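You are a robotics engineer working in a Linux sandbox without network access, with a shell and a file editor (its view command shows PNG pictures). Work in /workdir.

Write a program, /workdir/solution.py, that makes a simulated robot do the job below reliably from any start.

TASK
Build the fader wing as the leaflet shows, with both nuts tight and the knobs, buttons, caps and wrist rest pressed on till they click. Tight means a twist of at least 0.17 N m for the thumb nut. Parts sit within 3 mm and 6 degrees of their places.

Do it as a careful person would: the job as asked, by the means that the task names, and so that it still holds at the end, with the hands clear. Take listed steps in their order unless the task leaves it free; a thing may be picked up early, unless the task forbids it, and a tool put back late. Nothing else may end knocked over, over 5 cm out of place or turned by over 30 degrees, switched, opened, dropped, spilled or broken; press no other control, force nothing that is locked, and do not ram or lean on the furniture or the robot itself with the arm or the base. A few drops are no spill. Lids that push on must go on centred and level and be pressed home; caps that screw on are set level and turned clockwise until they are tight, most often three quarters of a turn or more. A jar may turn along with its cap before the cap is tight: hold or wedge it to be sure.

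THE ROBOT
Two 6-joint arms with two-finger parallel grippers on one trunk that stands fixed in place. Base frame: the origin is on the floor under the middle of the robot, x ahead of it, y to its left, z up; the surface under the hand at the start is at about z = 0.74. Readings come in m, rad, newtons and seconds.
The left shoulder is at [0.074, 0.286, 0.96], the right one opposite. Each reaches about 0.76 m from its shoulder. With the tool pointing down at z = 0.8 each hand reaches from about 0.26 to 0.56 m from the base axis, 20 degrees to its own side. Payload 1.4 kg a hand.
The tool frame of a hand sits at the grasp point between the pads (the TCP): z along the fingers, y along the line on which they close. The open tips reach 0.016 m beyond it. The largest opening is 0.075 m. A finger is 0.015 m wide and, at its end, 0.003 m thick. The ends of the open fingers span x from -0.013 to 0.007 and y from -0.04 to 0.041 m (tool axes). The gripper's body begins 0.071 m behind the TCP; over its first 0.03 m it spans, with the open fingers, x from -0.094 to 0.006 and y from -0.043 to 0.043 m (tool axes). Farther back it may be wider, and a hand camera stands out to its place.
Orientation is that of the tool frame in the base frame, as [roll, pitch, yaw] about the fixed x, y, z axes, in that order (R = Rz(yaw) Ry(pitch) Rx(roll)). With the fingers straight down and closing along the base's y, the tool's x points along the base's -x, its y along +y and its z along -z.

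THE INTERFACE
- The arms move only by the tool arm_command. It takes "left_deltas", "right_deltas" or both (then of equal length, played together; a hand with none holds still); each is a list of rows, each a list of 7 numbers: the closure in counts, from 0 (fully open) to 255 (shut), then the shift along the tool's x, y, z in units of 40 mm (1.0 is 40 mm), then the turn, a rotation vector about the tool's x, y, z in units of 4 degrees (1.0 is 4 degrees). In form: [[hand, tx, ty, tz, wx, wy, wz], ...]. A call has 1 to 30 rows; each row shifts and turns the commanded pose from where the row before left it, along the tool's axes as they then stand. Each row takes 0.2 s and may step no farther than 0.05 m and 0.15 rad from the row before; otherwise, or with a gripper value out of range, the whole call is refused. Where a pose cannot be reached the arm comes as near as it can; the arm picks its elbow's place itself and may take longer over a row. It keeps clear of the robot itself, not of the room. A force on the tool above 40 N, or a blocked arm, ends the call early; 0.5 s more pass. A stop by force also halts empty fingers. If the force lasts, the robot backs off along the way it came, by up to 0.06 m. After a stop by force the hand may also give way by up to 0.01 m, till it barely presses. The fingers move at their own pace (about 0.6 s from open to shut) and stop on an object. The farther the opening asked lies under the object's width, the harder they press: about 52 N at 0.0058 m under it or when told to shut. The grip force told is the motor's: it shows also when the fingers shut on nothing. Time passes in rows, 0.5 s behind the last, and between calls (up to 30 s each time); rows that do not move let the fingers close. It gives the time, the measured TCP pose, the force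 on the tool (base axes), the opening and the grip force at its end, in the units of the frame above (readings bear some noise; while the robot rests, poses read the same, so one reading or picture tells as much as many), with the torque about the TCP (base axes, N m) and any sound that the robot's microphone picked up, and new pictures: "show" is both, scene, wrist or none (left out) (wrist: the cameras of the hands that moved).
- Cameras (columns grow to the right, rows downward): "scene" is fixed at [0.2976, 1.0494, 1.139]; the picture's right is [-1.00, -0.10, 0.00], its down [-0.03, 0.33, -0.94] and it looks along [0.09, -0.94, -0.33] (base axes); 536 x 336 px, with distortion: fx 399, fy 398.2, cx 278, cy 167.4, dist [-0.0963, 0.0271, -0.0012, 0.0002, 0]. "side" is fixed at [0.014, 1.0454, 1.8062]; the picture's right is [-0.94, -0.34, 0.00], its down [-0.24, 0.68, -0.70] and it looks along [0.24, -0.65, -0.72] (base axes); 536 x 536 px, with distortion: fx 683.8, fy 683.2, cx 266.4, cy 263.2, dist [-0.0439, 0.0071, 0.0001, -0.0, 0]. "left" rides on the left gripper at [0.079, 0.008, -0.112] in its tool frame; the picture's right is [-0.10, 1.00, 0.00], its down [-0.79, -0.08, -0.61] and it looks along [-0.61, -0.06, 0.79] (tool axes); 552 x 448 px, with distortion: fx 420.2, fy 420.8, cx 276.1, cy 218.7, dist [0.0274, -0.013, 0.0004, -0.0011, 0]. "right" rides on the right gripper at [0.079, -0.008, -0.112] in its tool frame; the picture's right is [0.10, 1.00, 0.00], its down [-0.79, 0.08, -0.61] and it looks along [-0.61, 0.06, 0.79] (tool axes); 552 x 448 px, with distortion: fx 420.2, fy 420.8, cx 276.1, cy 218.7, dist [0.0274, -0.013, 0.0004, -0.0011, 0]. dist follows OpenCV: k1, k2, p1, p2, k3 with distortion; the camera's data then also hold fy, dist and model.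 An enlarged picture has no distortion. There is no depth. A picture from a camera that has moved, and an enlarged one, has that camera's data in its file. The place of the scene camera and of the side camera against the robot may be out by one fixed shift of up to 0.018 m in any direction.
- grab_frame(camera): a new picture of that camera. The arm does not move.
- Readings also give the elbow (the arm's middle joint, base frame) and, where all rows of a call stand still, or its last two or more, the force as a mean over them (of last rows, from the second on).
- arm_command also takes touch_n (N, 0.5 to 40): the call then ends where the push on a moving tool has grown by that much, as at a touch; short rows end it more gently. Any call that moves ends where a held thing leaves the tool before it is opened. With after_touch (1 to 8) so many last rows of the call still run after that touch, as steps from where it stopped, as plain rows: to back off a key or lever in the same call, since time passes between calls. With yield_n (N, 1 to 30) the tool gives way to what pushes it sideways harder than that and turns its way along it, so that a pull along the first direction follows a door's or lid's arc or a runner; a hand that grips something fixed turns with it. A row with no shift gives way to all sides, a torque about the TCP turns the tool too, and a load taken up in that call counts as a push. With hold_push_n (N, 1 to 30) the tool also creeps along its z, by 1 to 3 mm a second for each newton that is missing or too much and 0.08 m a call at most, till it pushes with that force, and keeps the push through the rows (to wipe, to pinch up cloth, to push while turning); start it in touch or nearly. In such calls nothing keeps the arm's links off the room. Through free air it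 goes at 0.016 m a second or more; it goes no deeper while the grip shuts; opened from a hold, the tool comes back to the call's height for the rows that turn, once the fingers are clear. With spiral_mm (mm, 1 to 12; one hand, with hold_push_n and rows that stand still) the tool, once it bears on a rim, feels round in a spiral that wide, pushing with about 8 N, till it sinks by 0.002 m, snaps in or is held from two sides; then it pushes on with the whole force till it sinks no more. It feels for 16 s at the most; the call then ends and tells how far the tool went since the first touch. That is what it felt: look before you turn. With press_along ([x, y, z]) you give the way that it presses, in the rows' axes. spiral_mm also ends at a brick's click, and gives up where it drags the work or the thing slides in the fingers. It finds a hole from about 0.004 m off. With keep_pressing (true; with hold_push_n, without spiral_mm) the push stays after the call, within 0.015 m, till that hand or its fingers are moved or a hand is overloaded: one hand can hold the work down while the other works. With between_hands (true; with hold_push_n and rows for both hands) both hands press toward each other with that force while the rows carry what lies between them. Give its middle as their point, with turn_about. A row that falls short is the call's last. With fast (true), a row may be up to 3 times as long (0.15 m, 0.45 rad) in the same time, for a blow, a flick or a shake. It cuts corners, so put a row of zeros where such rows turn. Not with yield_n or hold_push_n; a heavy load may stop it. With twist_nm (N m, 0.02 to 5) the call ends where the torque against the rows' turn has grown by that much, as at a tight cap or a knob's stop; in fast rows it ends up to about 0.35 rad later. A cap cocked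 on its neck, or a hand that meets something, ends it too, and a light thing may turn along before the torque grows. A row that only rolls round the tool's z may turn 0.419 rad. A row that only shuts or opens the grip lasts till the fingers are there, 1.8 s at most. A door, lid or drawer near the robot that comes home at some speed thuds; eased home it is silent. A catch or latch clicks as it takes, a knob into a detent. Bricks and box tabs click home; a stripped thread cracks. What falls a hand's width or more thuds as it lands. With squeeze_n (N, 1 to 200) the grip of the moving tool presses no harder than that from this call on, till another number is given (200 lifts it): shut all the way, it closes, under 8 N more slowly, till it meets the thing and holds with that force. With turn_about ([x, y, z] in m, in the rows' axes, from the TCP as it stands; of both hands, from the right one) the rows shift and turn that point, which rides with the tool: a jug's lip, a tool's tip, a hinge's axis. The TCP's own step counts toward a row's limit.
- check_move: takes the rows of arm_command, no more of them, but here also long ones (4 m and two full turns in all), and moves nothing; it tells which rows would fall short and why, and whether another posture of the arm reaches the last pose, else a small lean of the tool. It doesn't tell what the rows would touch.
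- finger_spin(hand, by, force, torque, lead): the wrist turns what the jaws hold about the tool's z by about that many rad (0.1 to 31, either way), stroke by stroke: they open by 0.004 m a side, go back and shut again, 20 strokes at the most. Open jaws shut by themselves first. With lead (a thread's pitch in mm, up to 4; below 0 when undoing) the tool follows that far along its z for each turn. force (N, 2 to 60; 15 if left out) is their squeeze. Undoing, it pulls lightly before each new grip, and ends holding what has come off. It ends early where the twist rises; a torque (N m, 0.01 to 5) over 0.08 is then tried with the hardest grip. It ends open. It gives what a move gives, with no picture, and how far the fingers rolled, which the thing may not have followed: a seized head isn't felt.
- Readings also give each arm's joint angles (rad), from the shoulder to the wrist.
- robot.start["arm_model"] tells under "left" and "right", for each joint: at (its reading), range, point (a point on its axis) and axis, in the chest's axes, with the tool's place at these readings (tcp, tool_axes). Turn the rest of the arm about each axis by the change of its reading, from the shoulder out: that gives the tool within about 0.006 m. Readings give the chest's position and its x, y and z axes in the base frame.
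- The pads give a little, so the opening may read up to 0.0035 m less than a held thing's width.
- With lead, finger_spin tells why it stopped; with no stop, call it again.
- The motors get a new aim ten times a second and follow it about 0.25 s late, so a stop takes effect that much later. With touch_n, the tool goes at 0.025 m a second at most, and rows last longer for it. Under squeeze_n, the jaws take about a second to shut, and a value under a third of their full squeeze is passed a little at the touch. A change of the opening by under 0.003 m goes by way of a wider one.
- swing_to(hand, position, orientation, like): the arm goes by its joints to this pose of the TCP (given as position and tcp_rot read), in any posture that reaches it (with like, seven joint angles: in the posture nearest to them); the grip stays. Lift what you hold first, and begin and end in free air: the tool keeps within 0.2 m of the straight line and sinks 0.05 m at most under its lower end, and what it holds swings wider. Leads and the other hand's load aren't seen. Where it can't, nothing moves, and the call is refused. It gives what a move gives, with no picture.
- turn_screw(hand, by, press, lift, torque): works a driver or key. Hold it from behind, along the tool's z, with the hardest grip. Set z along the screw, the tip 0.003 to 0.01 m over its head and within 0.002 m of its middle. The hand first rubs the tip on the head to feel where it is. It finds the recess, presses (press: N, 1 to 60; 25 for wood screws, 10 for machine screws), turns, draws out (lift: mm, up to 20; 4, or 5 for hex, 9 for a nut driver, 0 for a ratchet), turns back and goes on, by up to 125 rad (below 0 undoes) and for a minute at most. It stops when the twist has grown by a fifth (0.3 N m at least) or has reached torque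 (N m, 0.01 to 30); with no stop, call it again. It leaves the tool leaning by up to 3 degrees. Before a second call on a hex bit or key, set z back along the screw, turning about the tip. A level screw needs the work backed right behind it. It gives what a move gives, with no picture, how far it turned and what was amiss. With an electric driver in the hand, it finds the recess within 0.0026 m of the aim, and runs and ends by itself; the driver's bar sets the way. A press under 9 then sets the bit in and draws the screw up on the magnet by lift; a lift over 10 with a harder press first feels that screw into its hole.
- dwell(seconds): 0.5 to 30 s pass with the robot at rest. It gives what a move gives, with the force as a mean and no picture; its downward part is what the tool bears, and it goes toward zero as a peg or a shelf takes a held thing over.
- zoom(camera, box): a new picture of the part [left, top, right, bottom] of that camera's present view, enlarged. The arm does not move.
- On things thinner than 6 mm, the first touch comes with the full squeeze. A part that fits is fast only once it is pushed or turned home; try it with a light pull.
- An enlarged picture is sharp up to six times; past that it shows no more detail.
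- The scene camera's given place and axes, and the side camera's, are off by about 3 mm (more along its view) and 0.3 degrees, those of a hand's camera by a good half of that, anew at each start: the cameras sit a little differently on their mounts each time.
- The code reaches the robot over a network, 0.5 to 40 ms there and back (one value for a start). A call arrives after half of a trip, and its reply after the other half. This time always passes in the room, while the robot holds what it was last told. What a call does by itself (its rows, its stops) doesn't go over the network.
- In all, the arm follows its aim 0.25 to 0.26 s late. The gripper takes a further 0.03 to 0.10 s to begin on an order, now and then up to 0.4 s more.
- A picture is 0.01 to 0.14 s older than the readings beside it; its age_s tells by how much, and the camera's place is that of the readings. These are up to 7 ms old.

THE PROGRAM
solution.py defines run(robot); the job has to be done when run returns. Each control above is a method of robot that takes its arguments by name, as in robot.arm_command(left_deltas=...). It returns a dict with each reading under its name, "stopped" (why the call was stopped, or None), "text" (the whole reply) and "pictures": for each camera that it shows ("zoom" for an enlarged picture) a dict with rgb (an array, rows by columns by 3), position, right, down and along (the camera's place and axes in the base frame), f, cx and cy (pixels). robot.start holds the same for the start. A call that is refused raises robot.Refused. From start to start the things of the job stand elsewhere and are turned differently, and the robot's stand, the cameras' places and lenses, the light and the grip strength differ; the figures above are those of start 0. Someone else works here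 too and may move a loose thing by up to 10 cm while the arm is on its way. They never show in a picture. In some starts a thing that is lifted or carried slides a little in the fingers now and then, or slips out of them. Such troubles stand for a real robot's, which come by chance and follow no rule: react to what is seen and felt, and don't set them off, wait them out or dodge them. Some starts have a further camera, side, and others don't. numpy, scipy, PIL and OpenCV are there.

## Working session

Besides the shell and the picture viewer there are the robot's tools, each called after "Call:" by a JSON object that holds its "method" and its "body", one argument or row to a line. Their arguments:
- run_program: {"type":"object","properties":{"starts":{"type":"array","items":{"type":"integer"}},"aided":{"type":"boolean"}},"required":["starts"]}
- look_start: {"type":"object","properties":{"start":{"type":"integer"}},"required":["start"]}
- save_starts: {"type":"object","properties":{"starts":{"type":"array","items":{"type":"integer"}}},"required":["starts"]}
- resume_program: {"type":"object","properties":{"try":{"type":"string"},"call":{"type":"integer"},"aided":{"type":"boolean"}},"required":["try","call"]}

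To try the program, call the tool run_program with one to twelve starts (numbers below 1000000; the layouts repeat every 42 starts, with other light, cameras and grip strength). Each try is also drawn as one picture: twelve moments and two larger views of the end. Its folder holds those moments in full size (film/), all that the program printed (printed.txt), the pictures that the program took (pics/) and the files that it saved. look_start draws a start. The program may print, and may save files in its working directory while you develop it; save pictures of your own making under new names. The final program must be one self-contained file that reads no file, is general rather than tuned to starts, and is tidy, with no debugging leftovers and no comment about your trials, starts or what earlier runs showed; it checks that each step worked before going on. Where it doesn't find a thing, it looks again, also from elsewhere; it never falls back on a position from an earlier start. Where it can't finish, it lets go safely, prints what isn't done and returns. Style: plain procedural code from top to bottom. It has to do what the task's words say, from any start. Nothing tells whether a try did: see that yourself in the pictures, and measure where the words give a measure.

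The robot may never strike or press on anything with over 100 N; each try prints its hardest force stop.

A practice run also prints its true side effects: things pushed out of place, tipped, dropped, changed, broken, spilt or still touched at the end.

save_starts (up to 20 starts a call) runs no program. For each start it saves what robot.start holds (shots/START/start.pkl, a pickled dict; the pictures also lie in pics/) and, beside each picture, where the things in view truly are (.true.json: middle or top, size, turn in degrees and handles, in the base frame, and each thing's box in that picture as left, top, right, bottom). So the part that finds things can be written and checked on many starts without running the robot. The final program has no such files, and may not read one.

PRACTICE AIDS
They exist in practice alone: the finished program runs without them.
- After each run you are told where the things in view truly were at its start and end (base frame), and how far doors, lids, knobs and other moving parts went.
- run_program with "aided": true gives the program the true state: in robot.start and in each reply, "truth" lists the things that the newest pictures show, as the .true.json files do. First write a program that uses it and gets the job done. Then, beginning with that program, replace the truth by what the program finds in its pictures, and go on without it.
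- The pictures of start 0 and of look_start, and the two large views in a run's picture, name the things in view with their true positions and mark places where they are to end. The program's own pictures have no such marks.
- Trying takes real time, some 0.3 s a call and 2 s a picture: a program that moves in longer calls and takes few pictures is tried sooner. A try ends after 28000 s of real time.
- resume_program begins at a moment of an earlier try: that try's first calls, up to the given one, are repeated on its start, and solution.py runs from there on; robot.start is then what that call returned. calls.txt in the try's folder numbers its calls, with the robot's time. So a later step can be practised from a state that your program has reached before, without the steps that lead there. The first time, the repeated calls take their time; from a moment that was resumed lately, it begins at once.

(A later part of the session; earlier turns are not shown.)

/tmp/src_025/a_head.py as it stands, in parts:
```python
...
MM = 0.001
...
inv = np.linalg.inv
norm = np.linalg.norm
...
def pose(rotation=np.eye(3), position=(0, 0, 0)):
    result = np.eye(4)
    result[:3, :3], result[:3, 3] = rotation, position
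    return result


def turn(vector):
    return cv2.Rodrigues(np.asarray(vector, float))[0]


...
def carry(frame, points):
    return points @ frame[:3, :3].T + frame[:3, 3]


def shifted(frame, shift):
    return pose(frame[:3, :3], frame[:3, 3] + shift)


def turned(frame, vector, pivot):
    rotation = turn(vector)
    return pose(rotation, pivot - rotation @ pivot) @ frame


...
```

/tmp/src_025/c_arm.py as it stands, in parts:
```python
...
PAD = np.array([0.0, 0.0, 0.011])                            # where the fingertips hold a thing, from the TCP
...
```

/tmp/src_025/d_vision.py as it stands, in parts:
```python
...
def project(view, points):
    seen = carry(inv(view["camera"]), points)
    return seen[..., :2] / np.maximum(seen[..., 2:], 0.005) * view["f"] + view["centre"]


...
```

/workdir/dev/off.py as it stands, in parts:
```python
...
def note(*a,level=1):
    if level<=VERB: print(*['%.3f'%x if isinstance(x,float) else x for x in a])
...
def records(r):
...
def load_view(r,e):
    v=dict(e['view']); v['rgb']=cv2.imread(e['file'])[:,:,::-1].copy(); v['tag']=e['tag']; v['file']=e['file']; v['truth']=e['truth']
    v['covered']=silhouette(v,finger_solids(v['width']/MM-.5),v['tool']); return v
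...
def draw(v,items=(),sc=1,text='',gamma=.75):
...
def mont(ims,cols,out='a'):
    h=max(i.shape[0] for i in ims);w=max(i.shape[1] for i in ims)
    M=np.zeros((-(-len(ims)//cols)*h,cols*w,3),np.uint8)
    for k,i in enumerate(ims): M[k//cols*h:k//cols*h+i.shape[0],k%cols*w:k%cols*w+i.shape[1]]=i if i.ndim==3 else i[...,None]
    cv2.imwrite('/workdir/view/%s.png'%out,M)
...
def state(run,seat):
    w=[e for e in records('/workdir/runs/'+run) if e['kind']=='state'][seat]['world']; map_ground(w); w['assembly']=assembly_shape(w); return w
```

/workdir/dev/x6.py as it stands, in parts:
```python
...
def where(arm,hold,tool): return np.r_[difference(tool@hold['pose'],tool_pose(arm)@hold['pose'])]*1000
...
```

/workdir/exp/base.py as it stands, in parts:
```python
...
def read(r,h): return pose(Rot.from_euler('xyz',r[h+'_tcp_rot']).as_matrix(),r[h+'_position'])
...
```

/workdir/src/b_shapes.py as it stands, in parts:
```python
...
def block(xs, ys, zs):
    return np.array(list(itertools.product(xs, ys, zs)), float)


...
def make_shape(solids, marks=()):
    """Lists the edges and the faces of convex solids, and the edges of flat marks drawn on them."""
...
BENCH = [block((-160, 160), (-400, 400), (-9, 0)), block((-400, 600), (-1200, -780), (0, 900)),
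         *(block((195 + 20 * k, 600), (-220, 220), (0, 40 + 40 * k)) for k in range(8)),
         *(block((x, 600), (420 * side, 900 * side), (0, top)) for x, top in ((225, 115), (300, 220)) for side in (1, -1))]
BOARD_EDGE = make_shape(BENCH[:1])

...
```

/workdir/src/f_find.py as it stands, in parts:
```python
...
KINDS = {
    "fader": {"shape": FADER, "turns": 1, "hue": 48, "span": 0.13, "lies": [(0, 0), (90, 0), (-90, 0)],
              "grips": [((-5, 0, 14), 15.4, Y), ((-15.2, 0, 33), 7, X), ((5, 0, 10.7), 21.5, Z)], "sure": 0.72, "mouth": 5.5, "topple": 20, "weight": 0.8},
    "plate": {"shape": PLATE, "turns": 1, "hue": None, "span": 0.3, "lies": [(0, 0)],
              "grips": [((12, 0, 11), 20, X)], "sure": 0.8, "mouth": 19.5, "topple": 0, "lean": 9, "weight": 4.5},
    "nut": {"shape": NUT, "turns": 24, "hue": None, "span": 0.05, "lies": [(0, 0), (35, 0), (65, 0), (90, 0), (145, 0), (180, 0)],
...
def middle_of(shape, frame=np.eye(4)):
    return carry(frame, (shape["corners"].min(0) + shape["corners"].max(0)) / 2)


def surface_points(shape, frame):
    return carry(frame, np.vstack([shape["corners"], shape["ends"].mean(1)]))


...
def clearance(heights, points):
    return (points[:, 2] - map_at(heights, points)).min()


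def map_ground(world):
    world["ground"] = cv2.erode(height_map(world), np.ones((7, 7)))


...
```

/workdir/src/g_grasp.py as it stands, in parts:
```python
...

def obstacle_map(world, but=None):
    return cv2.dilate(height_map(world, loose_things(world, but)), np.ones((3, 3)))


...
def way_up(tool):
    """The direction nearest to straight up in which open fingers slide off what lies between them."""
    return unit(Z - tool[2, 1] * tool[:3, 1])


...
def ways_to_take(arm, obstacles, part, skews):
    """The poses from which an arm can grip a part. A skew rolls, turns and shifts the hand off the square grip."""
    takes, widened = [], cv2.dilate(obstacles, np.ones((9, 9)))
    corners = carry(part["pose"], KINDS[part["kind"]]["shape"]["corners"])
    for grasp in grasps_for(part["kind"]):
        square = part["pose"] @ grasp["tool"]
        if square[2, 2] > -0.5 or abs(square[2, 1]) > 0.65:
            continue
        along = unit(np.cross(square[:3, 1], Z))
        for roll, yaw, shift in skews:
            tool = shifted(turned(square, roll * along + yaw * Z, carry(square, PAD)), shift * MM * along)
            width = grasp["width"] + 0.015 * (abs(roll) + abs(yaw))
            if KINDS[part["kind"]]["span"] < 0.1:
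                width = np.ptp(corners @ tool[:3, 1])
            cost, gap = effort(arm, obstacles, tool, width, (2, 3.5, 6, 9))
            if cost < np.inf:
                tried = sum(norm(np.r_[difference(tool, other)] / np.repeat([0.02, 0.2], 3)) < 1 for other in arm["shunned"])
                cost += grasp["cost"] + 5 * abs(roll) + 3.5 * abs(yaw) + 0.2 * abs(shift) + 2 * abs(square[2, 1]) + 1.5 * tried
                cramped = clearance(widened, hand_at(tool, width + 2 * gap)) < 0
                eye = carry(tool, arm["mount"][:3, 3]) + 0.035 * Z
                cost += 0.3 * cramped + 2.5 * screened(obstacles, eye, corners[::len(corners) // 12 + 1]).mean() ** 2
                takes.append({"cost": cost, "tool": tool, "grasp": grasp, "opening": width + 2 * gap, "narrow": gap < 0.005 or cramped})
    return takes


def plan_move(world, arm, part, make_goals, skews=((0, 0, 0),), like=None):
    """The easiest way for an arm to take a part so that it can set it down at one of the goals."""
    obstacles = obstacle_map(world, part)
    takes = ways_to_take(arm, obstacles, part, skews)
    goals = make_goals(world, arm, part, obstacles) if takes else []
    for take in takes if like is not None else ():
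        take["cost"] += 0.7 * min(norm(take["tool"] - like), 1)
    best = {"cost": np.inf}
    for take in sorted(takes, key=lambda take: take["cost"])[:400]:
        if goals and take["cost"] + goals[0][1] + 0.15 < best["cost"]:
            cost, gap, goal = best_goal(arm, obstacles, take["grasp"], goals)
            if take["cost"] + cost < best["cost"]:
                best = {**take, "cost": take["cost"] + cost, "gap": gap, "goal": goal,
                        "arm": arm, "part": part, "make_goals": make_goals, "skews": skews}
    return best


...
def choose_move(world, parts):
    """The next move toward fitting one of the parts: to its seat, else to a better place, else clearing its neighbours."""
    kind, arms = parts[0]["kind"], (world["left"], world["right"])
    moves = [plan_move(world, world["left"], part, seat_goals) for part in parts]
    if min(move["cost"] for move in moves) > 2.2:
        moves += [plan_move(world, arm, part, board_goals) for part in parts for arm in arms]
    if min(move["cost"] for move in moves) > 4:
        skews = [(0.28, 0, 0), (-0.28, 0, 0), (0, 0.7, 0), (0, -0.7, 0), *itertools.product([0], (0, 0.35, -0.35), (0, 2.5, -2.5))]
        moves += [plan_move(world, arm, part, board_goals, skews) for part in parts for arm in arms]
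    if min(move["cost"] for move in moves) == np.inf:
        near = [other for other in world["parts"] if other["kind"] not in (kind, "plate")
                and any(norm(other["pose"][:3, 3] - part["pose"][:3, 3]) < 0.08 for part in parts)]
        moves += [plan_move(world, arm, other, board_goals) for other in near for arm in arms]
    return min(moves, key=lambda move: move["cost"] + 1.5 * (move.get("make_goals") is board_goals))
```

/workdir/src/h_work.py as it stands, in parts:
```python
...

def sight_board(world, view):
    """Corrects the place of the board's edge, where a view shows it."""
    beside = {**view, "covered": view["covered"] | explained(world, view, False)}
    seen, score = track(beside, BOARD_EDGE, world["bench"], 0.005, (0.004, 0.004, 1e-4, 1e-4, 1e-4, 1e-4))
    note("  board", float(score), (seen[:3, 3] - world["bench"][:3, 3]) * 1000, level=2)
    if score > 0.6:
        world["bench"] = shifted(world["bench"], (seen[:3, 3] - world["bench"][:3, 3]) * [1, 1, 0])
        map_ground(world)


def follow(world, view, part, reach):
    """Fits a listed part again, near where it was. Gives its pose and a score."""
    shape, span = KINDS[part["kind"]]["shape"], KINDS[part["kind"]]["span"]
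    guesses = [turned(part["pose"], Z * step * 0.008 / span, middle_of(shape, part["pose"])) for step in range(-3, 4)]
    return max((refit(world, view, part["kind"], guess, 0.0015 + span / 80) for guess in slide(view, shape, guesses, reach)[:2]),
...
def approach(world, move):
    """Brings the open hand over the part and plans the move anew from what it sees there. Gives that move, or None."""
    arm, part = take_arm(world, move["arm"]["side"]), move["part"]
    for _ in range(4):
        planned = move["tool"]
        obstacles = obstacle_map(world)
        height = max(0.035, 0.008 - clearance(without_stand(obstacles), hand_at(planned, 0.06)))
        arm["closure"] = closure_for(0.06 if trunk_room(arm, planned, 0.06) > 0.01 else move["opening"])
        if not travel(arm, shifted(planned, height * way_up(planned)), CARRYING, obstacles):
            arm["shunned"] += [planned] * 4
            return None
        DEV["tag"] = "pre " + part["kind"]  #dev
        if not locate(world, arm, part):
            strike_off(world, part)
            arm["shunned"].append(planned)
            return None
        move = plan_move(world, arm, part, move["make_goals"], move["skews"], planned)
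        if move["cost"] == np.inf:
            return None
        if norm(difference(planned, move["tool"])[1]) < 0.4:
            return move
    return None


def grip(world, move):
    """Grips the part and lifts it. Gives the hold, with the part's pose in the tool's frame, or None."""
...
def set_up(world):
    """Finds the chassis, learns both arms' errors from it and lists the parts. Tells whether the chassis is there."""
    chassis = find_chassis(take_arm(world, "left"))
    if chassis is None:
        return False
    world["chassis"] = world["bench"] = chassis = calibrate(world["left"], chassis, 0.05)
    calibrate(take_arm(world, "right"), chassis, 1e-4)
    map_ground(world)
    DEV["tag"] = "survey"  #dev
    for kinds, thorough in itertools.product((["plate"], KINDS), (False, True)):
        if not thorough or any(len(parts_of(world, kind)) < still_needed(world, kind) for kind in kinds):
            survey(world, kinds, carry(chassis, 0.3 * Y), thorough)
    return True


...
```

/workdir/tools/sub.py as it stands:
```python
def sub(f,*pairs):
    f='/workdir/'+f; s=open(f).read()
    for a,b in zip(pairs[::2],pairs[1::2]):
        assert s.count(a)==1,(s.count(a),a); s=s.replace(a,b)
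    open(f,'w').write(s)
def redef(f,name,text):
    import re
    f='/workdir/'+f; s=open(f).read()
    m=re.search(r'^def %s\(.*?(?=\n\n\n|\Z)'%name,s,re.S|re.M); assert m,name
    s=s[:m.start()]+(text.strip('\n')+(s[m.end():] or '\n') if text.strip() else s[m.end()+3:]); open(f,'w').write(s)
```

```bash
cd /workdir && cat src/d_vision.py | sed -n 1,190p | grep -v "^$" | cut -c1-190; sed -n 1,55p src/b_shapes.py | grep -v "^$" | cut -c1-170
```

```text
# ---------------------------------------------------------------- fitting shapes to pictures
MAP_CORNER, MAP_SIZE = np.array([0.0, -0.8]), np.array([900, 1700])     # of the maps of heights, in m and in mm
def map_at(heights, points):
    cells = np.clip(np.rint((points[..., :2] - MAP_CORNER) / MM), 0, MAP_SIZE - 1).astype(int)
    return heights[cells[..., 1], cells[..., 0]]
def screened(heights, eye, points):
    """Which of these points lie behind something higher, as seen from the eye."""
    sight = points[:, None] + unit(eye - points)[:, None] * np.geomspace(5, 150, 36)[:, None] * MM
    tops = map_at(heights, sight)
    return ((sight[..., 2] < tops) & (tops > points[:, 2].min(initial=1) + 0.006)).any(1)
def project(view, points):
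    seen = carry(inv(view["camera"]), points)
    return seen[..., :2] / np.maximum(seen[..., 2:], 0.005) * view["f"] + view["centre"]
def rays(view, pixels):
    flat = (np.asarray(pixels, float) - view["centre"]) / view["f"]
    return unit(np.concatenate([flat, np.ones_like(flat[..., :1])], axis=-1) @ view["camera"][:3, :3].T)
def on_level(view, pixels, height):
    """Where the sight lines through these pixels meet a level plane."""
    ray, eye = rays(view, pixels), view["camera"][:3, 3]
    return eye + ray * (height - eye[2]) / np.minimum(ray[..., 2:], -0.05)
def silhouette(view, solids, frame):
    mask = np.zeros(view["rgb"].shape[:2], np.uint8)
    for solid in solids:
        corners = np.clip(project(view, carry(frame, solid * MM)), -3e4, 3e4)
        cv2.fillConvexPoly(mask, cv2.convexHull(corners.astype(np.int32)), 1)
    return mask > 0
def in_view(view, points, border=4):
    pixels = project(view, points)
    inside = ((pixels > border) & (pixels < np.array(view["rgb"].shape[1::-1]) - border - 1)).all(1)
    columns, rows = (pixels * inside[:, None]).astype(int).T
    return inside & ~view["covered"][rows, columns]
def look(arm, point=None, span=None):
    """A picture from the arm's camera: its whole view, or enlarged to show span metres around a point."""
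    lens = arm["lens"]
    size = np.array(lens["rgb"].shape[1::-1])
    middle, half = size / 2, size / 2
    if point is not None:
        seen = carry(inv(tool_pose(arm) @ arm["mount"]), point)
        half = half * np.clip(lens["f"] * span / seen[2] / size[1], 1 / 6, 1)
        middle = np.clip(seen[:2] / seen[2] * lens["f"] + [lens["cx"], lens["cy"]], half, size - half)
    corners = np.clip(np.r_[middle - half, middle + half], 0, np.r_[size, size])
    picture = arm["robot"].zoom(camera=arm["side"], box=corners.tolist())["pictures"]["zoom"]
    joints = solve_chain(shifted(camera_pose(picture) @ inv(arm["read_mount"]), -arm["foot"])) - lost_motion(arm)
    tool = true_pose(arm, joints)
    view = {"rgb": picture["rgb"], "f": picture["f"], "centre": np.array([picture["cx"], picture["cy"]]),
            "joints": joints, "tool": tool, "camera": tool @ arm["mount"]}
    view["covered"] = silhouette(view, finger_solids(arm["width"] / MM - 0.5), tool)
    keep_view(arm, view)  #dev
    return view
def hidden(shape, eye, points):
    """Which of these points the shape's own solids hide from the eye."""
    normals = shape["planes"][:, :3].T
    slope = unit(eye - points).astype(np.float32) @ normals
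    slope[np.abs(slope) < 1e-7] = 1e-7
    meet = -(points.astype(np.float32) @ normals + shape["planes"][:, 3] + 0.05 * MM) / slope
    enter = np.maximum.reduceat(np.where(slope < 0, meet, 0), shape["first_planes"], axis=1)
    leave = np.minimum.reduceat(np.where(slope > 0, meet, 9), shape["first_planes"], axis=1)
    return (np.maximum(enter, 0.4 * MM) < leave).any(1)
def outline(view, shape, frame, count=300, among=True):
    """Points on the edges that a shape shows in a view, and the edges' directions, in the shape's frame."""
    eye = carry(inv(frame), view["camera"][:3, 3])
    facing = ((eye - shape["ends"][:, :1]) * shape["sides"]).sum(2) > 0
    edges = np.flatnonzero(((facing[:, 0] != facing[:, 1]) | (facing[:, 0] & shape["sharp"])) & among)
    starts, ends = shape["ends"][edges].transpose(1, 0, 2)
    lengths = norm(unit(starts - eye) - unit(ends - eye), axis=1) * view["f"] + 1e-9
    along = np.cumsum(lengths)
    marks = np.arange(0.5, lengths.sum(), 3.0)
    edge = np.searchsorted(along, marks)
    ways = (starts - ends)[edge]
    points = ends[edge] + ways * ((along[edge] - marks) / lengths[edge])[:, None]
    chosen = np.flatnonzero(in_view(view, carry(frame, points)))
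    chosen = chosen[::len(chosen) // count + 1]
    chosen = chosen[~hidden(shape, eye, points[chosen])]
    if "heights" in view:
        chosen = chosen[~screened(view["heights"], view["camera"][:3, 3], carry(frame, points[chosen]))]
    view["dev_edge"] = (edges[edge][chosen], ((along[edge] - marks) / lengths[edge])[chosen])  #dev
    return points[chosen], unit(ways[chosen])
def vivid(image, blur):
    """A smoothed picture with stronger colours, so that shadows count for less."""
    fine, coarse = (cv2.GaussianBlur(image.astype(np.float32), (0, 0), sigma) for sigma in (blur, 1.6 * blur))
    return np.maximum(fine + 1.5 * (coarse - coarse.mean(2, keepdims=True)), 0)
def find_edges(view, points, ways, reach):
    """Looks across each expected edge: the way across, the pixels to the edge found and its weight."""
    if "smooth" not in view:
        view["smooth"] = vivid(view["rgb"], 0.7)
    pixels = project(view, points)
    along = unit(project(view, points + 0.1 * MM * ways) - pixels)
    across = along[:, ::-1] * [1, -1]
    steps = np.arange(-reach - 1.5, reach + 1.6, 0.5)
    spots = pixels[:, None] + steps[:, None] * across[:, None]
    profile = sum(cv2.remap(view["smooth"], (spots + aside * along[:, None]).astype(np.float32), None,
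                            cv2.INTER_LINEAR, borderMode=cv2.BORDER_REPLICATE) for aside in (-1.5, 0, 1.5)) / 3
    contrast = norm(profile[:, 4:] - profile[:, :-4], axis=2) / (profile.mean((1, 2)) + 25)[:, None]
    peaks = (contrast[:, 1:-1] >= contrast[:, 2:]) & (contrast[:, 1:-1] > np.maximum(contrast[:, :-2], 0.06))
    best = (peaks * np.sqrt(contrast[:, 1:-1]) * np.exp(-(steps[3:-3] / reach) ** 2)).argmax(1)
    rows = np.arange(len(best))
    before, top, after = (contrast[rows, best + k] for k in range(3))
    weights = peaks[rows, best] * np.minimum(top / 0.25, 1)
    gaps = steps[best + 3] + 0.25 * (before - after) / (before - 2 * top + after - 1e-9)
    return across, np.where(weights > 0, gaps, 0), weights
def pixel_rates(view, points, across):
    """How many pixels each point moves across its edge for a metre of shift."""
    seen = carry(inv(view["camera"]), points)
    rates = np.c_[across, -(across * seen[:, :2]).sum(1) / seen[:, 2]] * (view["f"] / seen[:, 2:])
    return rates @ view["camera"][:3, :3].T
def track(view, shape, guess, reach, slack=(0.02, 0.02, 0.02, 0.1, 0.1, 0.1), count=300):
    """Moves a shape until its edges lie on the picture's, from up to reach metres off.
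    slack tells how far the guess may be out, along and about the base axes.
    Gives the pose and the share of the edges that were found there.
    """
    frame = guess
    pixels = np.clip(reach * view["f"] / norm(guess[:3, 3] - view["camera"][:3, 3]), 3, 40)
    for stage, width in enumerate(np.r_[np.geomspace(pixels, 2.5, int(3 * np.log(pixels / 2.5)) + 2), 2.5]):
        if stage % 2 == 0:
            samples, ways = outline(view, shape, frame, count)
        if len(samples) < 12:
            return guess, 0.0
        points = carry(frame, samples)
        across, gaps, weights = find_edges(view, points, ways @ frame[:3, :3].T, width)
        rates = pixel_rates(view, points, across)
        rates = np.c_[rates, np.cross(points - frame[:3, 3], rates)]
        hold, drift, step = (width / np.array(slack)) ** 2, np.r_[difference(guess, frame)], np.zeros(6)
        for share in (1, 0.6, 0.35, 0.25):
            trust = weights / (1 + ((gaps - rates @ step) / (width * share)) ** 2) ** 2
            step = np.linalg.solve(rates.T * trust @ rates + np.diag(hold), rates.T @ (trust * gaps) - hold * drift)
        frame = shifted(turned(frame, step[3:], frame[:3, 3]), step[:3])
    return frame, np.mean((weights > 0) & (np.abs(gaps - rates @ step) < 1.2))
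def edge_maps(image):
    """For eight directions, how strongly each pixel lies on an edge across that direction."""
    level = np.log(vivid(image, 0.5) + 25)
    right, down = cv2.Sobel(level, -1, 1, 0) / 4, cv2.Sobel(level, -1, 0, 1) / 4
    slopes = [norm(right * np.cos(angle) + down * np.sin(angle), axis=2) for angle in np.arange(8) * np.pi / 8]
    return [cv2.GaussianBlur(np.clip((slopes[k] - slopes[k - 4]) / 0.3, -0.3, 1).astype(np.float32), (0, 0), 1)
            for k in range(8)]
def slide(view, shape, guesses, reach):
    """Slides each guess over the picture, as a turn of the camera would. Gives the matches, the best first."""
    density = view["f"] / norm(guesses[0][:3, 3] - view["camera"][:3, 3])
    scale = min(0.5, 1.3 / MM / density)
    radius = int(reach * density * scale) + 1
    small = cv2.resize(view["rgb"], None, fx=scale, fy=scale, interpolation=cv2.INTER_AREA)
    maps = [np.pad(layer, (radius, radius + 1)) for layer in edge_maps(small)]
    matches = []
    for guess in guesses:
        samples, ways = outline(view, shape, guess, 600 if len(shape["marks"]) > 2 else 100)
        pixels = project(view, carry(guess, samples))
        along = project(view, carry(guess, samples + 0.1 * MM * ways)) - pixels
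        layers = np.round(np.arctan2(-along[:, 0], along[:, 1]) / np.pi * 8).astype(int) % 8
        votes = np.zeros((2 * radius + 1,) * 2, np.float32)
        for (column, row), layer in zip((pixels * scale).astype(int), layers):
            votes += maps[layer][row:row + len(votes), column:column + len(votes)]
        down, right = (np.array(np.unravel_index(votes.argmax(), votes.shape)) - radius) / scale / view["f"]
        matches.append((votes.max() / (len(samples) + 20),
                        turned(guess, view["camera"][:3, :3] @ [-down, right, 0], view["camera"][:3, 3])))
    return [frame for _, frame in sorted(matches, key=lambda match: -match[0])]
# ---------------------------------------------------------------- shapes, as sets of convex solids
CHANNELS = (54, 18, -18, -54)
def block(xs, ys, zs):
    return np.array(list(itertools.product(xs, ys, zs)), float)
def post(x, y, half, zs):
    return block((x - half, x + half), (y - half, y + half), zs)
def lathe(profile, x=0.0, y=0.0, sides=24):
    angles = np.arange(sides) * 2 * np.pi / sides
    return np.vstack([np.c_[x + radius * np.cos(angles), y + radius * np.sin(angles), np.full(sides, z)]
                      for radius, z in profile])
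def rounded(corners, radius):
    angles = np.radians([0, 30, 60, 90])
    ball = np.array([[np.cos(a) * np.cos(b), np.sin(a) * np.cos(b), np.sin(b)] for a in angles for b in angles])
    return np.vstack([corner + np.sign(corner - corners.mean(0)) * radius * (ball - 1) for corner in corners])
def patch(xs, ys, z):
    """A rectangle drawn on a surface that faces up."""
    return block(xs, ys, [z])[[0, 2, 3, 1]]
def make_shape(solids, marks=()):
    """Lists the edges and the faces of convex solids, and the edges of flat marks drawn on them."""
    ends, sides, planes = [], [], []
    index, base = [], 0  #dev
    for solid in solids:
        hull = ConvexHull(solid)
        planes.append(np.unique(hull.equations.round(5), axis=0) * [1, 1, 1, MM])
        for k in range(3):
            normals = np.stack([hull.equations[:, :3], hull.equations[hull.neighbors[:, k], :3]], axis=1)
            real = (hull.neighbors[:, k] > np.arange(len(normals))) & (normals.prod(1).sum(1) < 0.9999)
            ends.append(solid[hull.simplices[real][:, [k - 1, k - 2]]])
            sides.append(normals[real])
            index.append(hull.simplices[real][:, [k - 1, k - 2]] + base)  #dev
        base += len(solid)  #dev
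    for mark in marks:
        ends.append(np.stack([mark, np.roll(mark, 1, axis=0)], axis=1))
        sides.append(np.broadcast_to(unit(np.cross(mark[1] - mark[0], mark[2] - mark[1])), ends[-1].shape))
        index.append(np.c_[np.arange(len(mark)), np.roll(np.arange(len(mark)), 1)] + base); base += len(mark)  #dev
    sides = np.vstack(sides)
    flatness = sides.prod(1).sum(1)
    return {"solids": solids, "marks": marks, "corners": np.vstack(solids) * MM, "ends": np.vstack(ends) * MM,
            "sides": sides, "sharp": (flatness < 0.75) | (flatness > 0.9999), "drawn": flatness > 0.9999,
            "index": np.vstack(index),  #dev
            "planes": np.vstack(planes).astype(np.float32), "first_planes": np.cumsum([0, *map(len, planes[:-1])])}
```

```bash
cd /workdir && python3 dev/show.py 3 .9 026_52:921,937:p 026_48:918,784:p 026_53:1126:p 026_59:931:p
```

```text
(no output)
```

View /workdir/view/a.png

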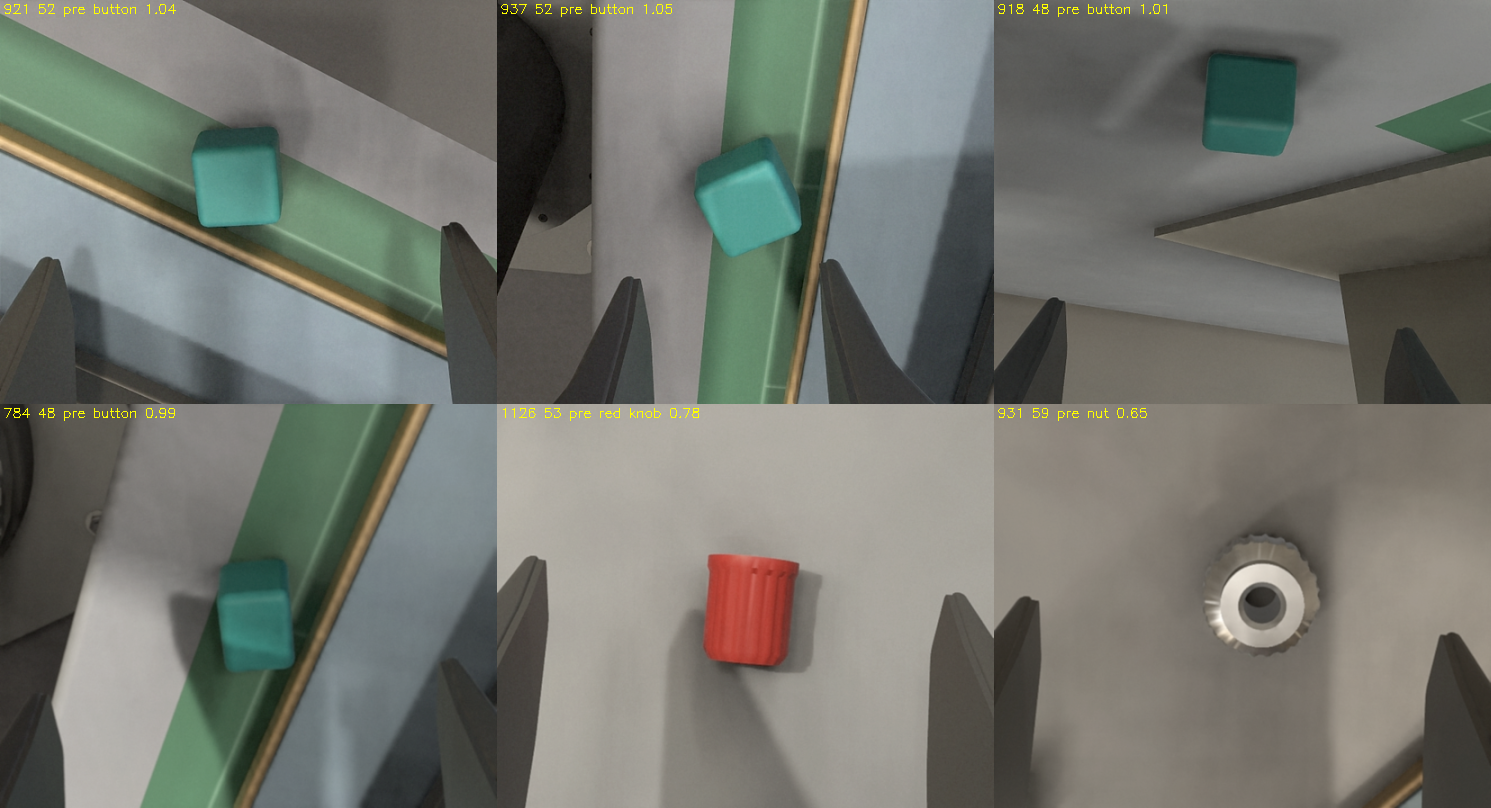

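```bash
cd /workdir && cat > /tmp/d3.py <<'EOF'
exec(open('/workdir/dev/off.py').read())
import collections
A=collections.defaultdict(list); rej=0; ims=[]
def rim_shift(view,bench,across,rim):
    red,_,blue=cv2.split(view['rgb'].astype(np.float32))
    warmth=np.where(view['covered'],np.nan,cv2.blur((red-blue)/(red+blue+20),(3,3))).astype(np.float32)
    shifts=np.arange(-20,21)[:,None]*across
    px=project(view,carry(bench,(rim[:,None]+shifts)*MM)).astype(np.float32)
    P=cv2.remap(warmth,px,None,cv2.INTER_NEAREST,borderValue=np.nan)
    ridge=P[:,4:-4]-np.maximum(P[:,:-8],P[:,8:])
    b=np.nansum(ridge,0).argmax(); n=np.isfinite(ridge[:,b]).sum(); g=(ridge[:,b]>.05).sum()
    return b-16,n,g,np.isfinite(ridge).any(1).sum(),carry(bench,rim*MM)[ridge[:,b]>.05],np.nanmedian(ridge[:,b]) if n else 0
for k in (9,13,44,58,59,46,47,48,52,53,54,56):
    run='026_start%d'%k; R=records('/workdir/runs/'+run); bench=[e for e in R if e['kind']=='state'][0]['world']['bench']
    for e in R:
        if e['kind']=='view' and (e['tag'].startswith('pre') or (e['tag']=='survey' and e['view']['f']<500)):
            v=load_view(run,e)
            for name,ac,rim in(('near',-X,block([-160],range(-385,386,2),[0])),('far',X,block([160],range(-385,386,2),[0])),('right',-Y,block(range(-145,146,2),[-400],[0])),('left',Y,block(range(-145,146,2),[400],[0]))):
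                s,n,g,vis,pts,med=rim_shift(v,bench,ac,rim)
                if g>=12 and g>.4*n:
                    d=v['camera'][:3,3]-pts.mean(0); A[name,e['tag'][:3]].append([s,d@ac/d[2],g/n,med,k,e['n']])
                elif vis>25:
                    rej+=1
                    if rej%6==0: ims.append(draw(v,[(BOARD_EDGE,bench)],.4,'%d %s %d/%d'%(k,name,g,n)))
for key,v in sorted(A.items()):
    v=np.array(v); M=np.c_[np.ones(len(v)),v[:,1]]; c=np.linalg.lstsq(M,v[:,0],rcond=None)[0]
    print(key,len(v),'fit',c.round(1),'res',(v[:,0]-M@c).std().round(1),'range',v[:,0].min(),v[:,0].max(),'slope',v[:,1].min().round(1),v[:,1].max().round(1),'ridge %.2f %.2f'%tuple(np.percentile(v[:,3],[5,50])))
print(rej); mont(ims[:28],7)
EOF
python3 /tmp/d3.py 2>&1 | tail -12
```

```text
('far', 'pre') 6 fit [-0.7 -0.2] res 1.1 range -2.0 1.0 slope -0.6 -0.0 ridge 0.12 0.19
('far', 'sur') 147 fit [0.  3.1] res 1.5 range -4.0 6.0 slope -0.7 0.0 ridge 0.05 0.10
('left', 'sur') 85 fit [-0.8  1.2] res 1.2 range -4.0 2.0 slope -0.4 0.2 ridge 0.05 0.09
('near', 'pre') 145 fit [-0.3  1.4] res 1.5 range -6.0 3.0 slope -0.7 0.6 ridge 0.17 0.29
('near', 'sur') 159 fit [-1.1 -0.6] res 1.3 range -5.0 3.0 slope -0.6 0.1 ridge 0.05 0.12
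('right', 'pre') 51 fit [-0.2  1.9] res 1.2 range -3.0 3.0 slope -0.7 0.9 ridge 0.12 0.24
('right', 'sur') 56 fit [0.4 1.2] res 1.2 range -2.0 4.0 slope -0.5 0.5 ridge 0.06 0.12
228
```

View /workdir/view/a.png

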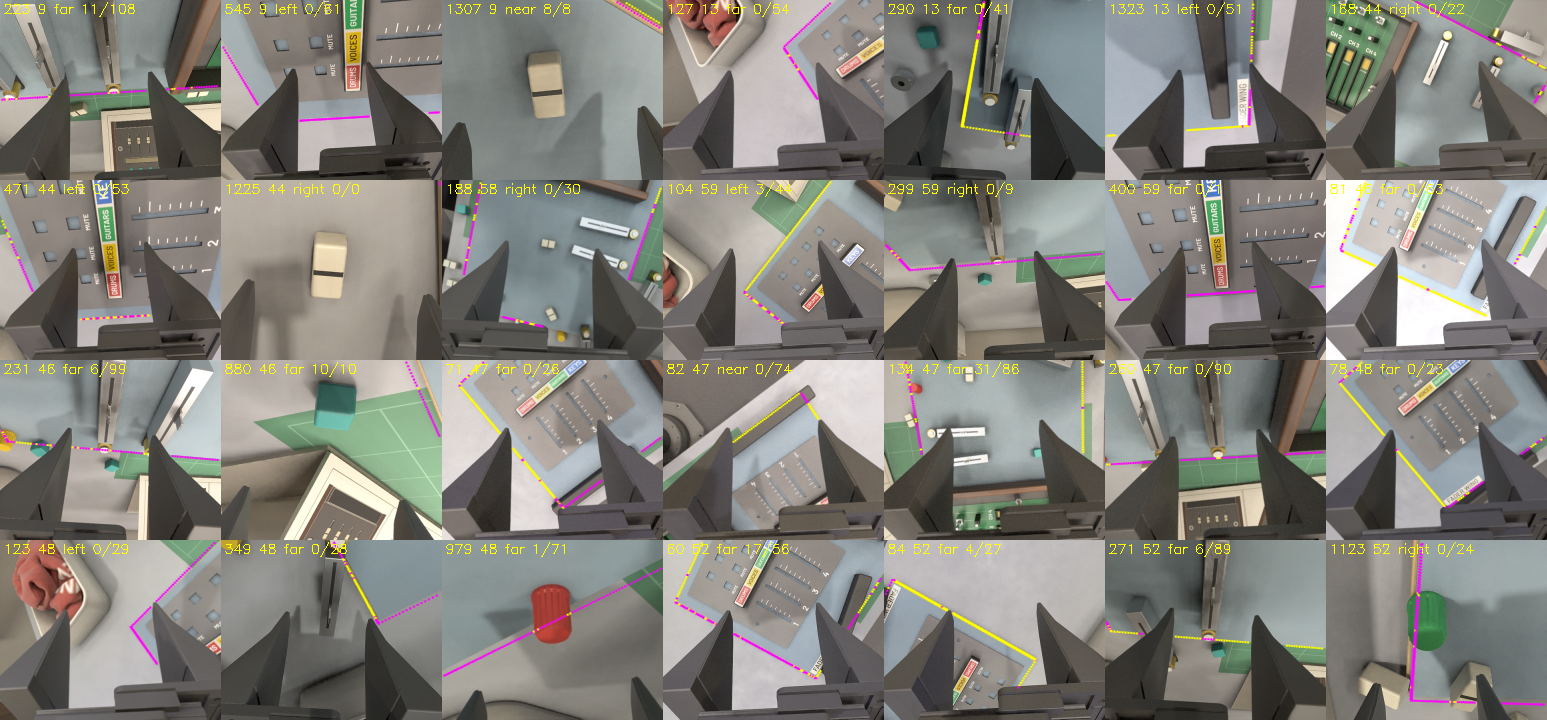

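```bash
cd /workdir && cat > /tmp/p4.py <<'EOF'
exec(open('tools/sub.py').read())
H='src/h_work.py'; G='src/g_grasp.py'; F='src/f_find.py'; B='src/b_shapes.py'
redef(H,'sight_board','''def sight_board(world, view):
    """Maps the board where a view shows its wooden rim, a line of a warmer colour than what lies on either side."""
    red, _, blue = cv2.split(cv2.blur(view["rgb"].astype(np.float32), (3, 3)))
    warmth, shift = np.float32(np.where(view["covered"], np.nan, (red - blue) / (red + blue + 20))), 0 * X
    for across, rim in BOARD_RIMS:
        points = carry(world["fitted_bench"], rim * MM)[:, None] + np.outer(range(-16, 17), across) * MM
        profiles = cv2.remap(warmth, np.float32(project(view, points)), None, cv2.INTER_NEAREST, borderValue=np.nan)
        ridges = profiles[:, 4:-4] - np.maximum(profiles[:, :-8], profiles[:, 8:])
        best = np.nansum(ridges, axis=0).argmax()
        if np.sum(ridges[:, best] > 0.08) > max(11, 0.4 * np.isfinite(ridges[:, best]).sum()):
            shift = shift + (best - 12) * MM * across
    note("  board", shift * 1000, level=2)
    map_ground(world, shift)
''')
sub(H,'world["chassis"] = world["bench"] = chassis','world["chassis"] = world["fitted_bench"] = chassis')
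sub(F,'''def map_ground(world):
''','''def map_ground(world, shift=0 * X):
    world["bench"] = shifted(world["fitted_bench"], shift)
''')
sub(B,'''BOARD_EDGE = make_shape(BENCH[:1])''','''BOARD_RIMS = [(X, block((-159.6, 159.6), range(-385, 386, 2), [-1.5])), (Y, block(range(-145, 146, 2), (-399.6, 399.6), [-1.5]))]''')
sub(G,'''A skew rolls, turns and shifts the hand off the square grip."""''','''A skew rolls, turns, shifts and lifts the hand off the square grip."""''',
'''        for roll, yaw, shift in skews:
            tool = shifted(turned(square, roll * along + yaw * Z, carry(square, PAD)), shift * MM * along)
''','''        for roll, yaw, shift, lift in skews:
            moved = shifted(square, (shift * along + lift * way_up(square)) * MM)
            tool = turned(moved, roll * along + yaw * Z, carry(moved, PAD))
''','''                cost += grasp["cost"] + 5 * abs(roll) + 3.5 * abs(yaw) + 0.2 * abs(shift) + 2 * abs(square[2, 1]) + 1.5 * tried
''','''                cost += grasp["cost"] + np.abs([roll, yaw, shift, lift, square[2, 1], tried]) @ [5, 3.5, 0.2, 0.5, 2, 1.5]
''','''                takes.append({"cost": cost, "tool": tool, "grasp": grasp, "opening": width + 2 * gap, "narrow": gap < 0.005 or cramped})
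''','''                takes.append({"cost": cost, "tool": tool, "grasp": {**grasp, "tool": inv(part["pose"]) @ moved},
                              "opening": width + 2 * gap, "narrow": gap < 0.005 or cramped})
''','skews=((0, 0, 0),)','skews=((0, 0, 0, 0),)',
'''        skews = [(0.28, 0, 0), (-0.28, 0, 0), (0, 0.7, 0), (0, -0.7, 0), *itertools.product([0], (0, 0.35, -0.35), (0, 2.5, -2.5))]
        moves += [plan_move(world, arm, part, board_goals, skews) for part in parts for arm in arms]
''','''        moves += [plan_move(world, arm, part, board_goals, SKEWS) for part in parts for arm in arms]
''','''def obstacle_map(world, but=None):''','''# Grips that are not square, for parts that are hard to get at: roll and yaw in rad, shift and lift in mm.
SKEWS = [(0.28, 0, 0, 0), (-0.28, 0, 0, 0), *itertools.product([0], (0, 0.35, -0.35), (2.5, -2.5), [0]),
         *itertools.product([0], (0, 0.35, -0.35, 0.7, -0.7), [0], (0, 2.5))]


def obstacle_map(world, but=None):''')
sub(H,'''        move = plan_move(world, arm, part, move["make_goals"], move["skews"], planned)
        if move["cost"] == np.inf:
            return None
''','''        make_goals = move["make_goals"]
        move = plan_move(world, arm, part, make_goals, move["skews"], planned)
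        if move["cost"] == np.inf and make_goals is board_goals:
            move = plan_move(world, arm, part, make_goals, SKEWS, planned)
        if move["cost"] == np.inf:
            return None
''')
sub('dev/off.py',"[seat]['world']; map_ground(w)","[seat]['world']; w.setdefault('fitted_bench',[e for e in records('/workdir/runs/'+run) if e['kind']=='state'][0]['world']['bench']); map_ground(w)")
EOF
python3 /tmp/p4.py; cat dev/t_chain.py | cut -c1-220; head -22 dev/t_plan.py | cut -c1-220
```

```text
# chains of planned moves from random lying poses
exec(open('/workdir/dev/off.py').read())
rng=np.random.default_rng(int(sys.argv[1])); W={}
for kind,seat,lies in(('fader',1,[(90,0),(-90,0)]),('nut',5,[(180,0),(62,0)]),('button',8,[(90,0),(180,0)]),('red knob',11,[(90,0),(180,0)]),('cap',16,[(90,0),(0,90),(180,0)]),('wrist rest',19,[(0,90),(180,0)]))[int(sys.
  for lie in lies:
    out=[]
    for run in('023_start19','023_start2','023_start6'):
      for rep in range(2):
        if (run,seat) not in W: W[run,seat]=state(run,seat)
        w=dict(W[run,seat]); w['misses']=[]; w['parts']=[p for p in w['parts'] if p['kind']!=kind]; sh=KINDS[kind]['shape']; ob=cv2.dilate(obstacle_map(w),np.ones((9,9))); lo=cv2.erode(obstacle_map(w),np.ones((3,3)))
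        while True:
            f=pose(turn(Z*rng.uniform(0,6.3))@turn(np.radians([*lie,0])),[rng.uniform(.25,.62),rng.uniform(-.35,.35),.8]); P=surface_points(sh,f)
            if map_at(ob,P).max()<BOARD+.001 and np.ptp(map_at(lo,P))<.001 and P[:,0].min()>w['bench'][0,3]-.19: break
        f=shifted(f,-Z*clearance(w['ground'],P)); part=dict(kind=kind,pose=f,score=1); w['parts'].append(part); s=''
        for i in range(7):
            m=choose_move(w,parts_of(w,kind))
            if m['cost']==np.inf: s+='X(%d,%d)'%tuple(part['pose'][:2,3]*1000); break
            if m['make_goals'] is seat_goals: s+='S'; break
            g=m['goal']; ax=np.abs(g[2,:3]).argmax(); g=turned(g,swing_between(g[:3,ax]*np.sign(g[2,ax]),Z),g[:3,3]); 
            m['part']['pose']=shifted(g,-Z*clearance(w['ground'],surface_points(KINDS[m['part']['kind']]['shape'],g))); s+=m['arm']['side'][0]+'%.0f'%m['cost']+('' if m['part'] is part else '*')
        out.append(s)
    print(kind,lie,' '.join(out),flush=True)
exec(open('/workdir/dev/off.py').read())
N={'motor fader':'fader','fader cap':'cap','mute button':'button','wrist rest':'wrist rest','face plate':'plate'}
class Rb: pass
def load(k):
    rb=Rb(); rb.start=pickle.load(open('shots/%d/start.pkl'%k,'rb')); T={}
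    for f in glob.glob('shots/%d/pics/*.true.json'%k):
        J=json.load(open(f))
        for t in (J if isinstance(J,list) else J['things']): T[tuple(t['centre'])]=t
    c=[t for t in T.values() if 'chassis' in t['name']][0]['centre']; C=pose(position=[c[0],c[1],.749])
    world=dict(chassis=C,bench=C,parts=[],fitted=[],left=new_arm(rb,'left'),right=new_arm(rb,'right')); map_ground(world)
    for t in T.values():
        kind='nut' if 'nut' in t['name'] else N.get(t['name'],t['name'])
        if kind not in KINDS: continue
        sh=KINDS[kind]['shape']; R=turn(Z*(t['yaw']+90)*DEGREE); p=(np.array(t['centre'])-C[:3,3])*[1,1,0]
        if t['tilt']>2:
            out=unit(p-np.clip(p,[-.13,-.37,0],[.13,.37,0])+1e-6*X)
            ax=[R@X,-R@X,R@Y,-R@Y]
            if kind=='wrist rest' or kind=='fader' and t['tilt']<20: ax=ax[:2]
            elif kind=='fader' or kind=='cap' and t['tilt']>30: ax=ax[2:]
            d=max(ax,key=lambda a:a@out); R=turn(np.cross(Z,d)*t['tilt']*DEGREE)@R
        P=pose(R,np.array(t['centre'])-R@middle_of(sh)); P[2,3]+=t['foot_top_z'][0]-carry(P,sh['corners'])[:,2].min()
        world['parts'].append(dict(kind=kind,pose=P,score=1))
```

```bash
cd /workdir && cat > /tmp/p5.py <<'EOF'
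exec(open('tools/sub.py').read())
sub('src/h_work.py','''        make_goals = move["make_goals"]
        move = plan_move(world, arm, part, make_goals, move["skews"], planned)
        if move["cost"] == np.inf and make_goals is board_goals:
            move = plan_move(world, arm, part, make_goals, SKEWS, planned)
''','''        move = plan_move(world, arm, part, move["make_goals"], move["skews"], planned)
''')
sub('dev/t_plan.py','bench=C,','fitted_bench=C,')
EOF
python3 /tmp/p5.py; cat > dev/t_hard.py <<'EOF'
# t_hard.py seed runs... : swap other kinds and lies into the hard places of real layouts
exec(open('/workdir/dev/off.py').read())
rng=np.random.default_rng(int(sys.argv[1]))
V=[('nut',(180,0)),('nut',(62,0)),('nut',(0,0)),('button',(0,0)),('button',(90,0)),('red knob',(90,0)),('red knob',(0,0)),('cap',(0,0)),('cap',(90,0))]
for run in sys.argv[2:]:
    w0=state(run,5)
    for p in w0['parts']:
        c=middle_of(KINDS[p['kind']]['shape'],p['pose']); d=min(norm((c-w0[s]['foot'])[:2]) for s in('left','right'))
        if KINDS[p['kind']]['span']>.1 or not(d>.56 or (c[0]<.21 and rng.random()<.35)): continue
        out=[]
        for i in rng.choice(len(V),4,False):
            kind,lie=V[i]; sh=KINDS[kind]['shape']; w=dict(w0); w['parts']=[q for q in w0['parts'] if q is not p]
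            R=turn(Z*rng.uniform(0,6.3))@turn(np.radians([*lie,0])); f=pose(R,c-R@middle_of(sh)); f=shifted(f,-Z*clearance(w['ground'],surface_points(sh,f)))
            part=dict(kind=kind,pose=f,score=1); w['parts'].append(part); m=choose_move(w,[part])
            out.append('%s%d:%.1f%s'%(kind[:3],lie[0],m['cost'],'' if m.get('part',part) is part else '*'))
        print(run[-2:],'(%d,%d) d%.2f'%(*c[:2]*1000,d),' '.join(out),flush=True)
EOF
(timeout 540 python3 dev/t_hard.py 1 026_start{48,13,9,44,46,47} > /tmp/h1.txt 2>&1 &); timeout 540 python3 dev/t_hard.py 2 026_start{52,53,54,56,58,59} > /tmp/h2.txt 2>&1; sleep 20; cat /tmp/h1.txt /tmp/h2.txt
```

```text
48 (581,-1) d0.60 red0:1.0 but0:1.6 cap90:3.0 nut0:1.0
48 (678,-14) d0.68 nut180:7.8 but90:7.2 cap0:3.5 red90:7.1
13 (669,16) d0.67 nut180:8.1 cap0:5.1 nut62:7.3 but0:5.1
t9 (631,0) d0.64 cap0:2.8 nut180:7.7 nut62:8.6 red0:2.0
46 (631,-94) d0.61 cap0:2.1 nut0:1.4 nut62:4.1 but0:2.0
47 (576,-39) d0.58 cap90:3.0 but0:1.7 red0:1.1 but90:2.1
47 (600,14) d0.61 red0:2.2 but0:4.4 red90:4.6 but90:8.7
47 (629,-125) d0.60 red0:1.6 cap90:5.7 but0:3.9 nut180:7.4
52 (208,230) d0.16 cap0:1.6 but0:2.9 nut180:5.9 nut0:2.0
53 (621,-109) d0.59 but0:3.4 red0:1.1 cap0:2.2 nut62:2.4
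54 (194,37) d0.29 nut62:1.8 nut0:0.3 cap90:4.7 but90:5.8
54 (199,203) d0.17 cap90:6.6 nut180:5.9 but0:1.0 but90:4.2
56 (650,-125) d0.62 but0:1.7 cap0:1.9 red0:1.0 but90:2.2
56 (621,-72) d0.61 but90:5.5 red0:2.2 red90:2.6 nut0:1.4
59 (579,-79) d0.56 nut180:5.7 but90:5.7 red0:0.6 cap90:6.7
59 (200,-115) d0.23 red90:5.5 red0:0.6 but0:1.4 nut62:6.0
```

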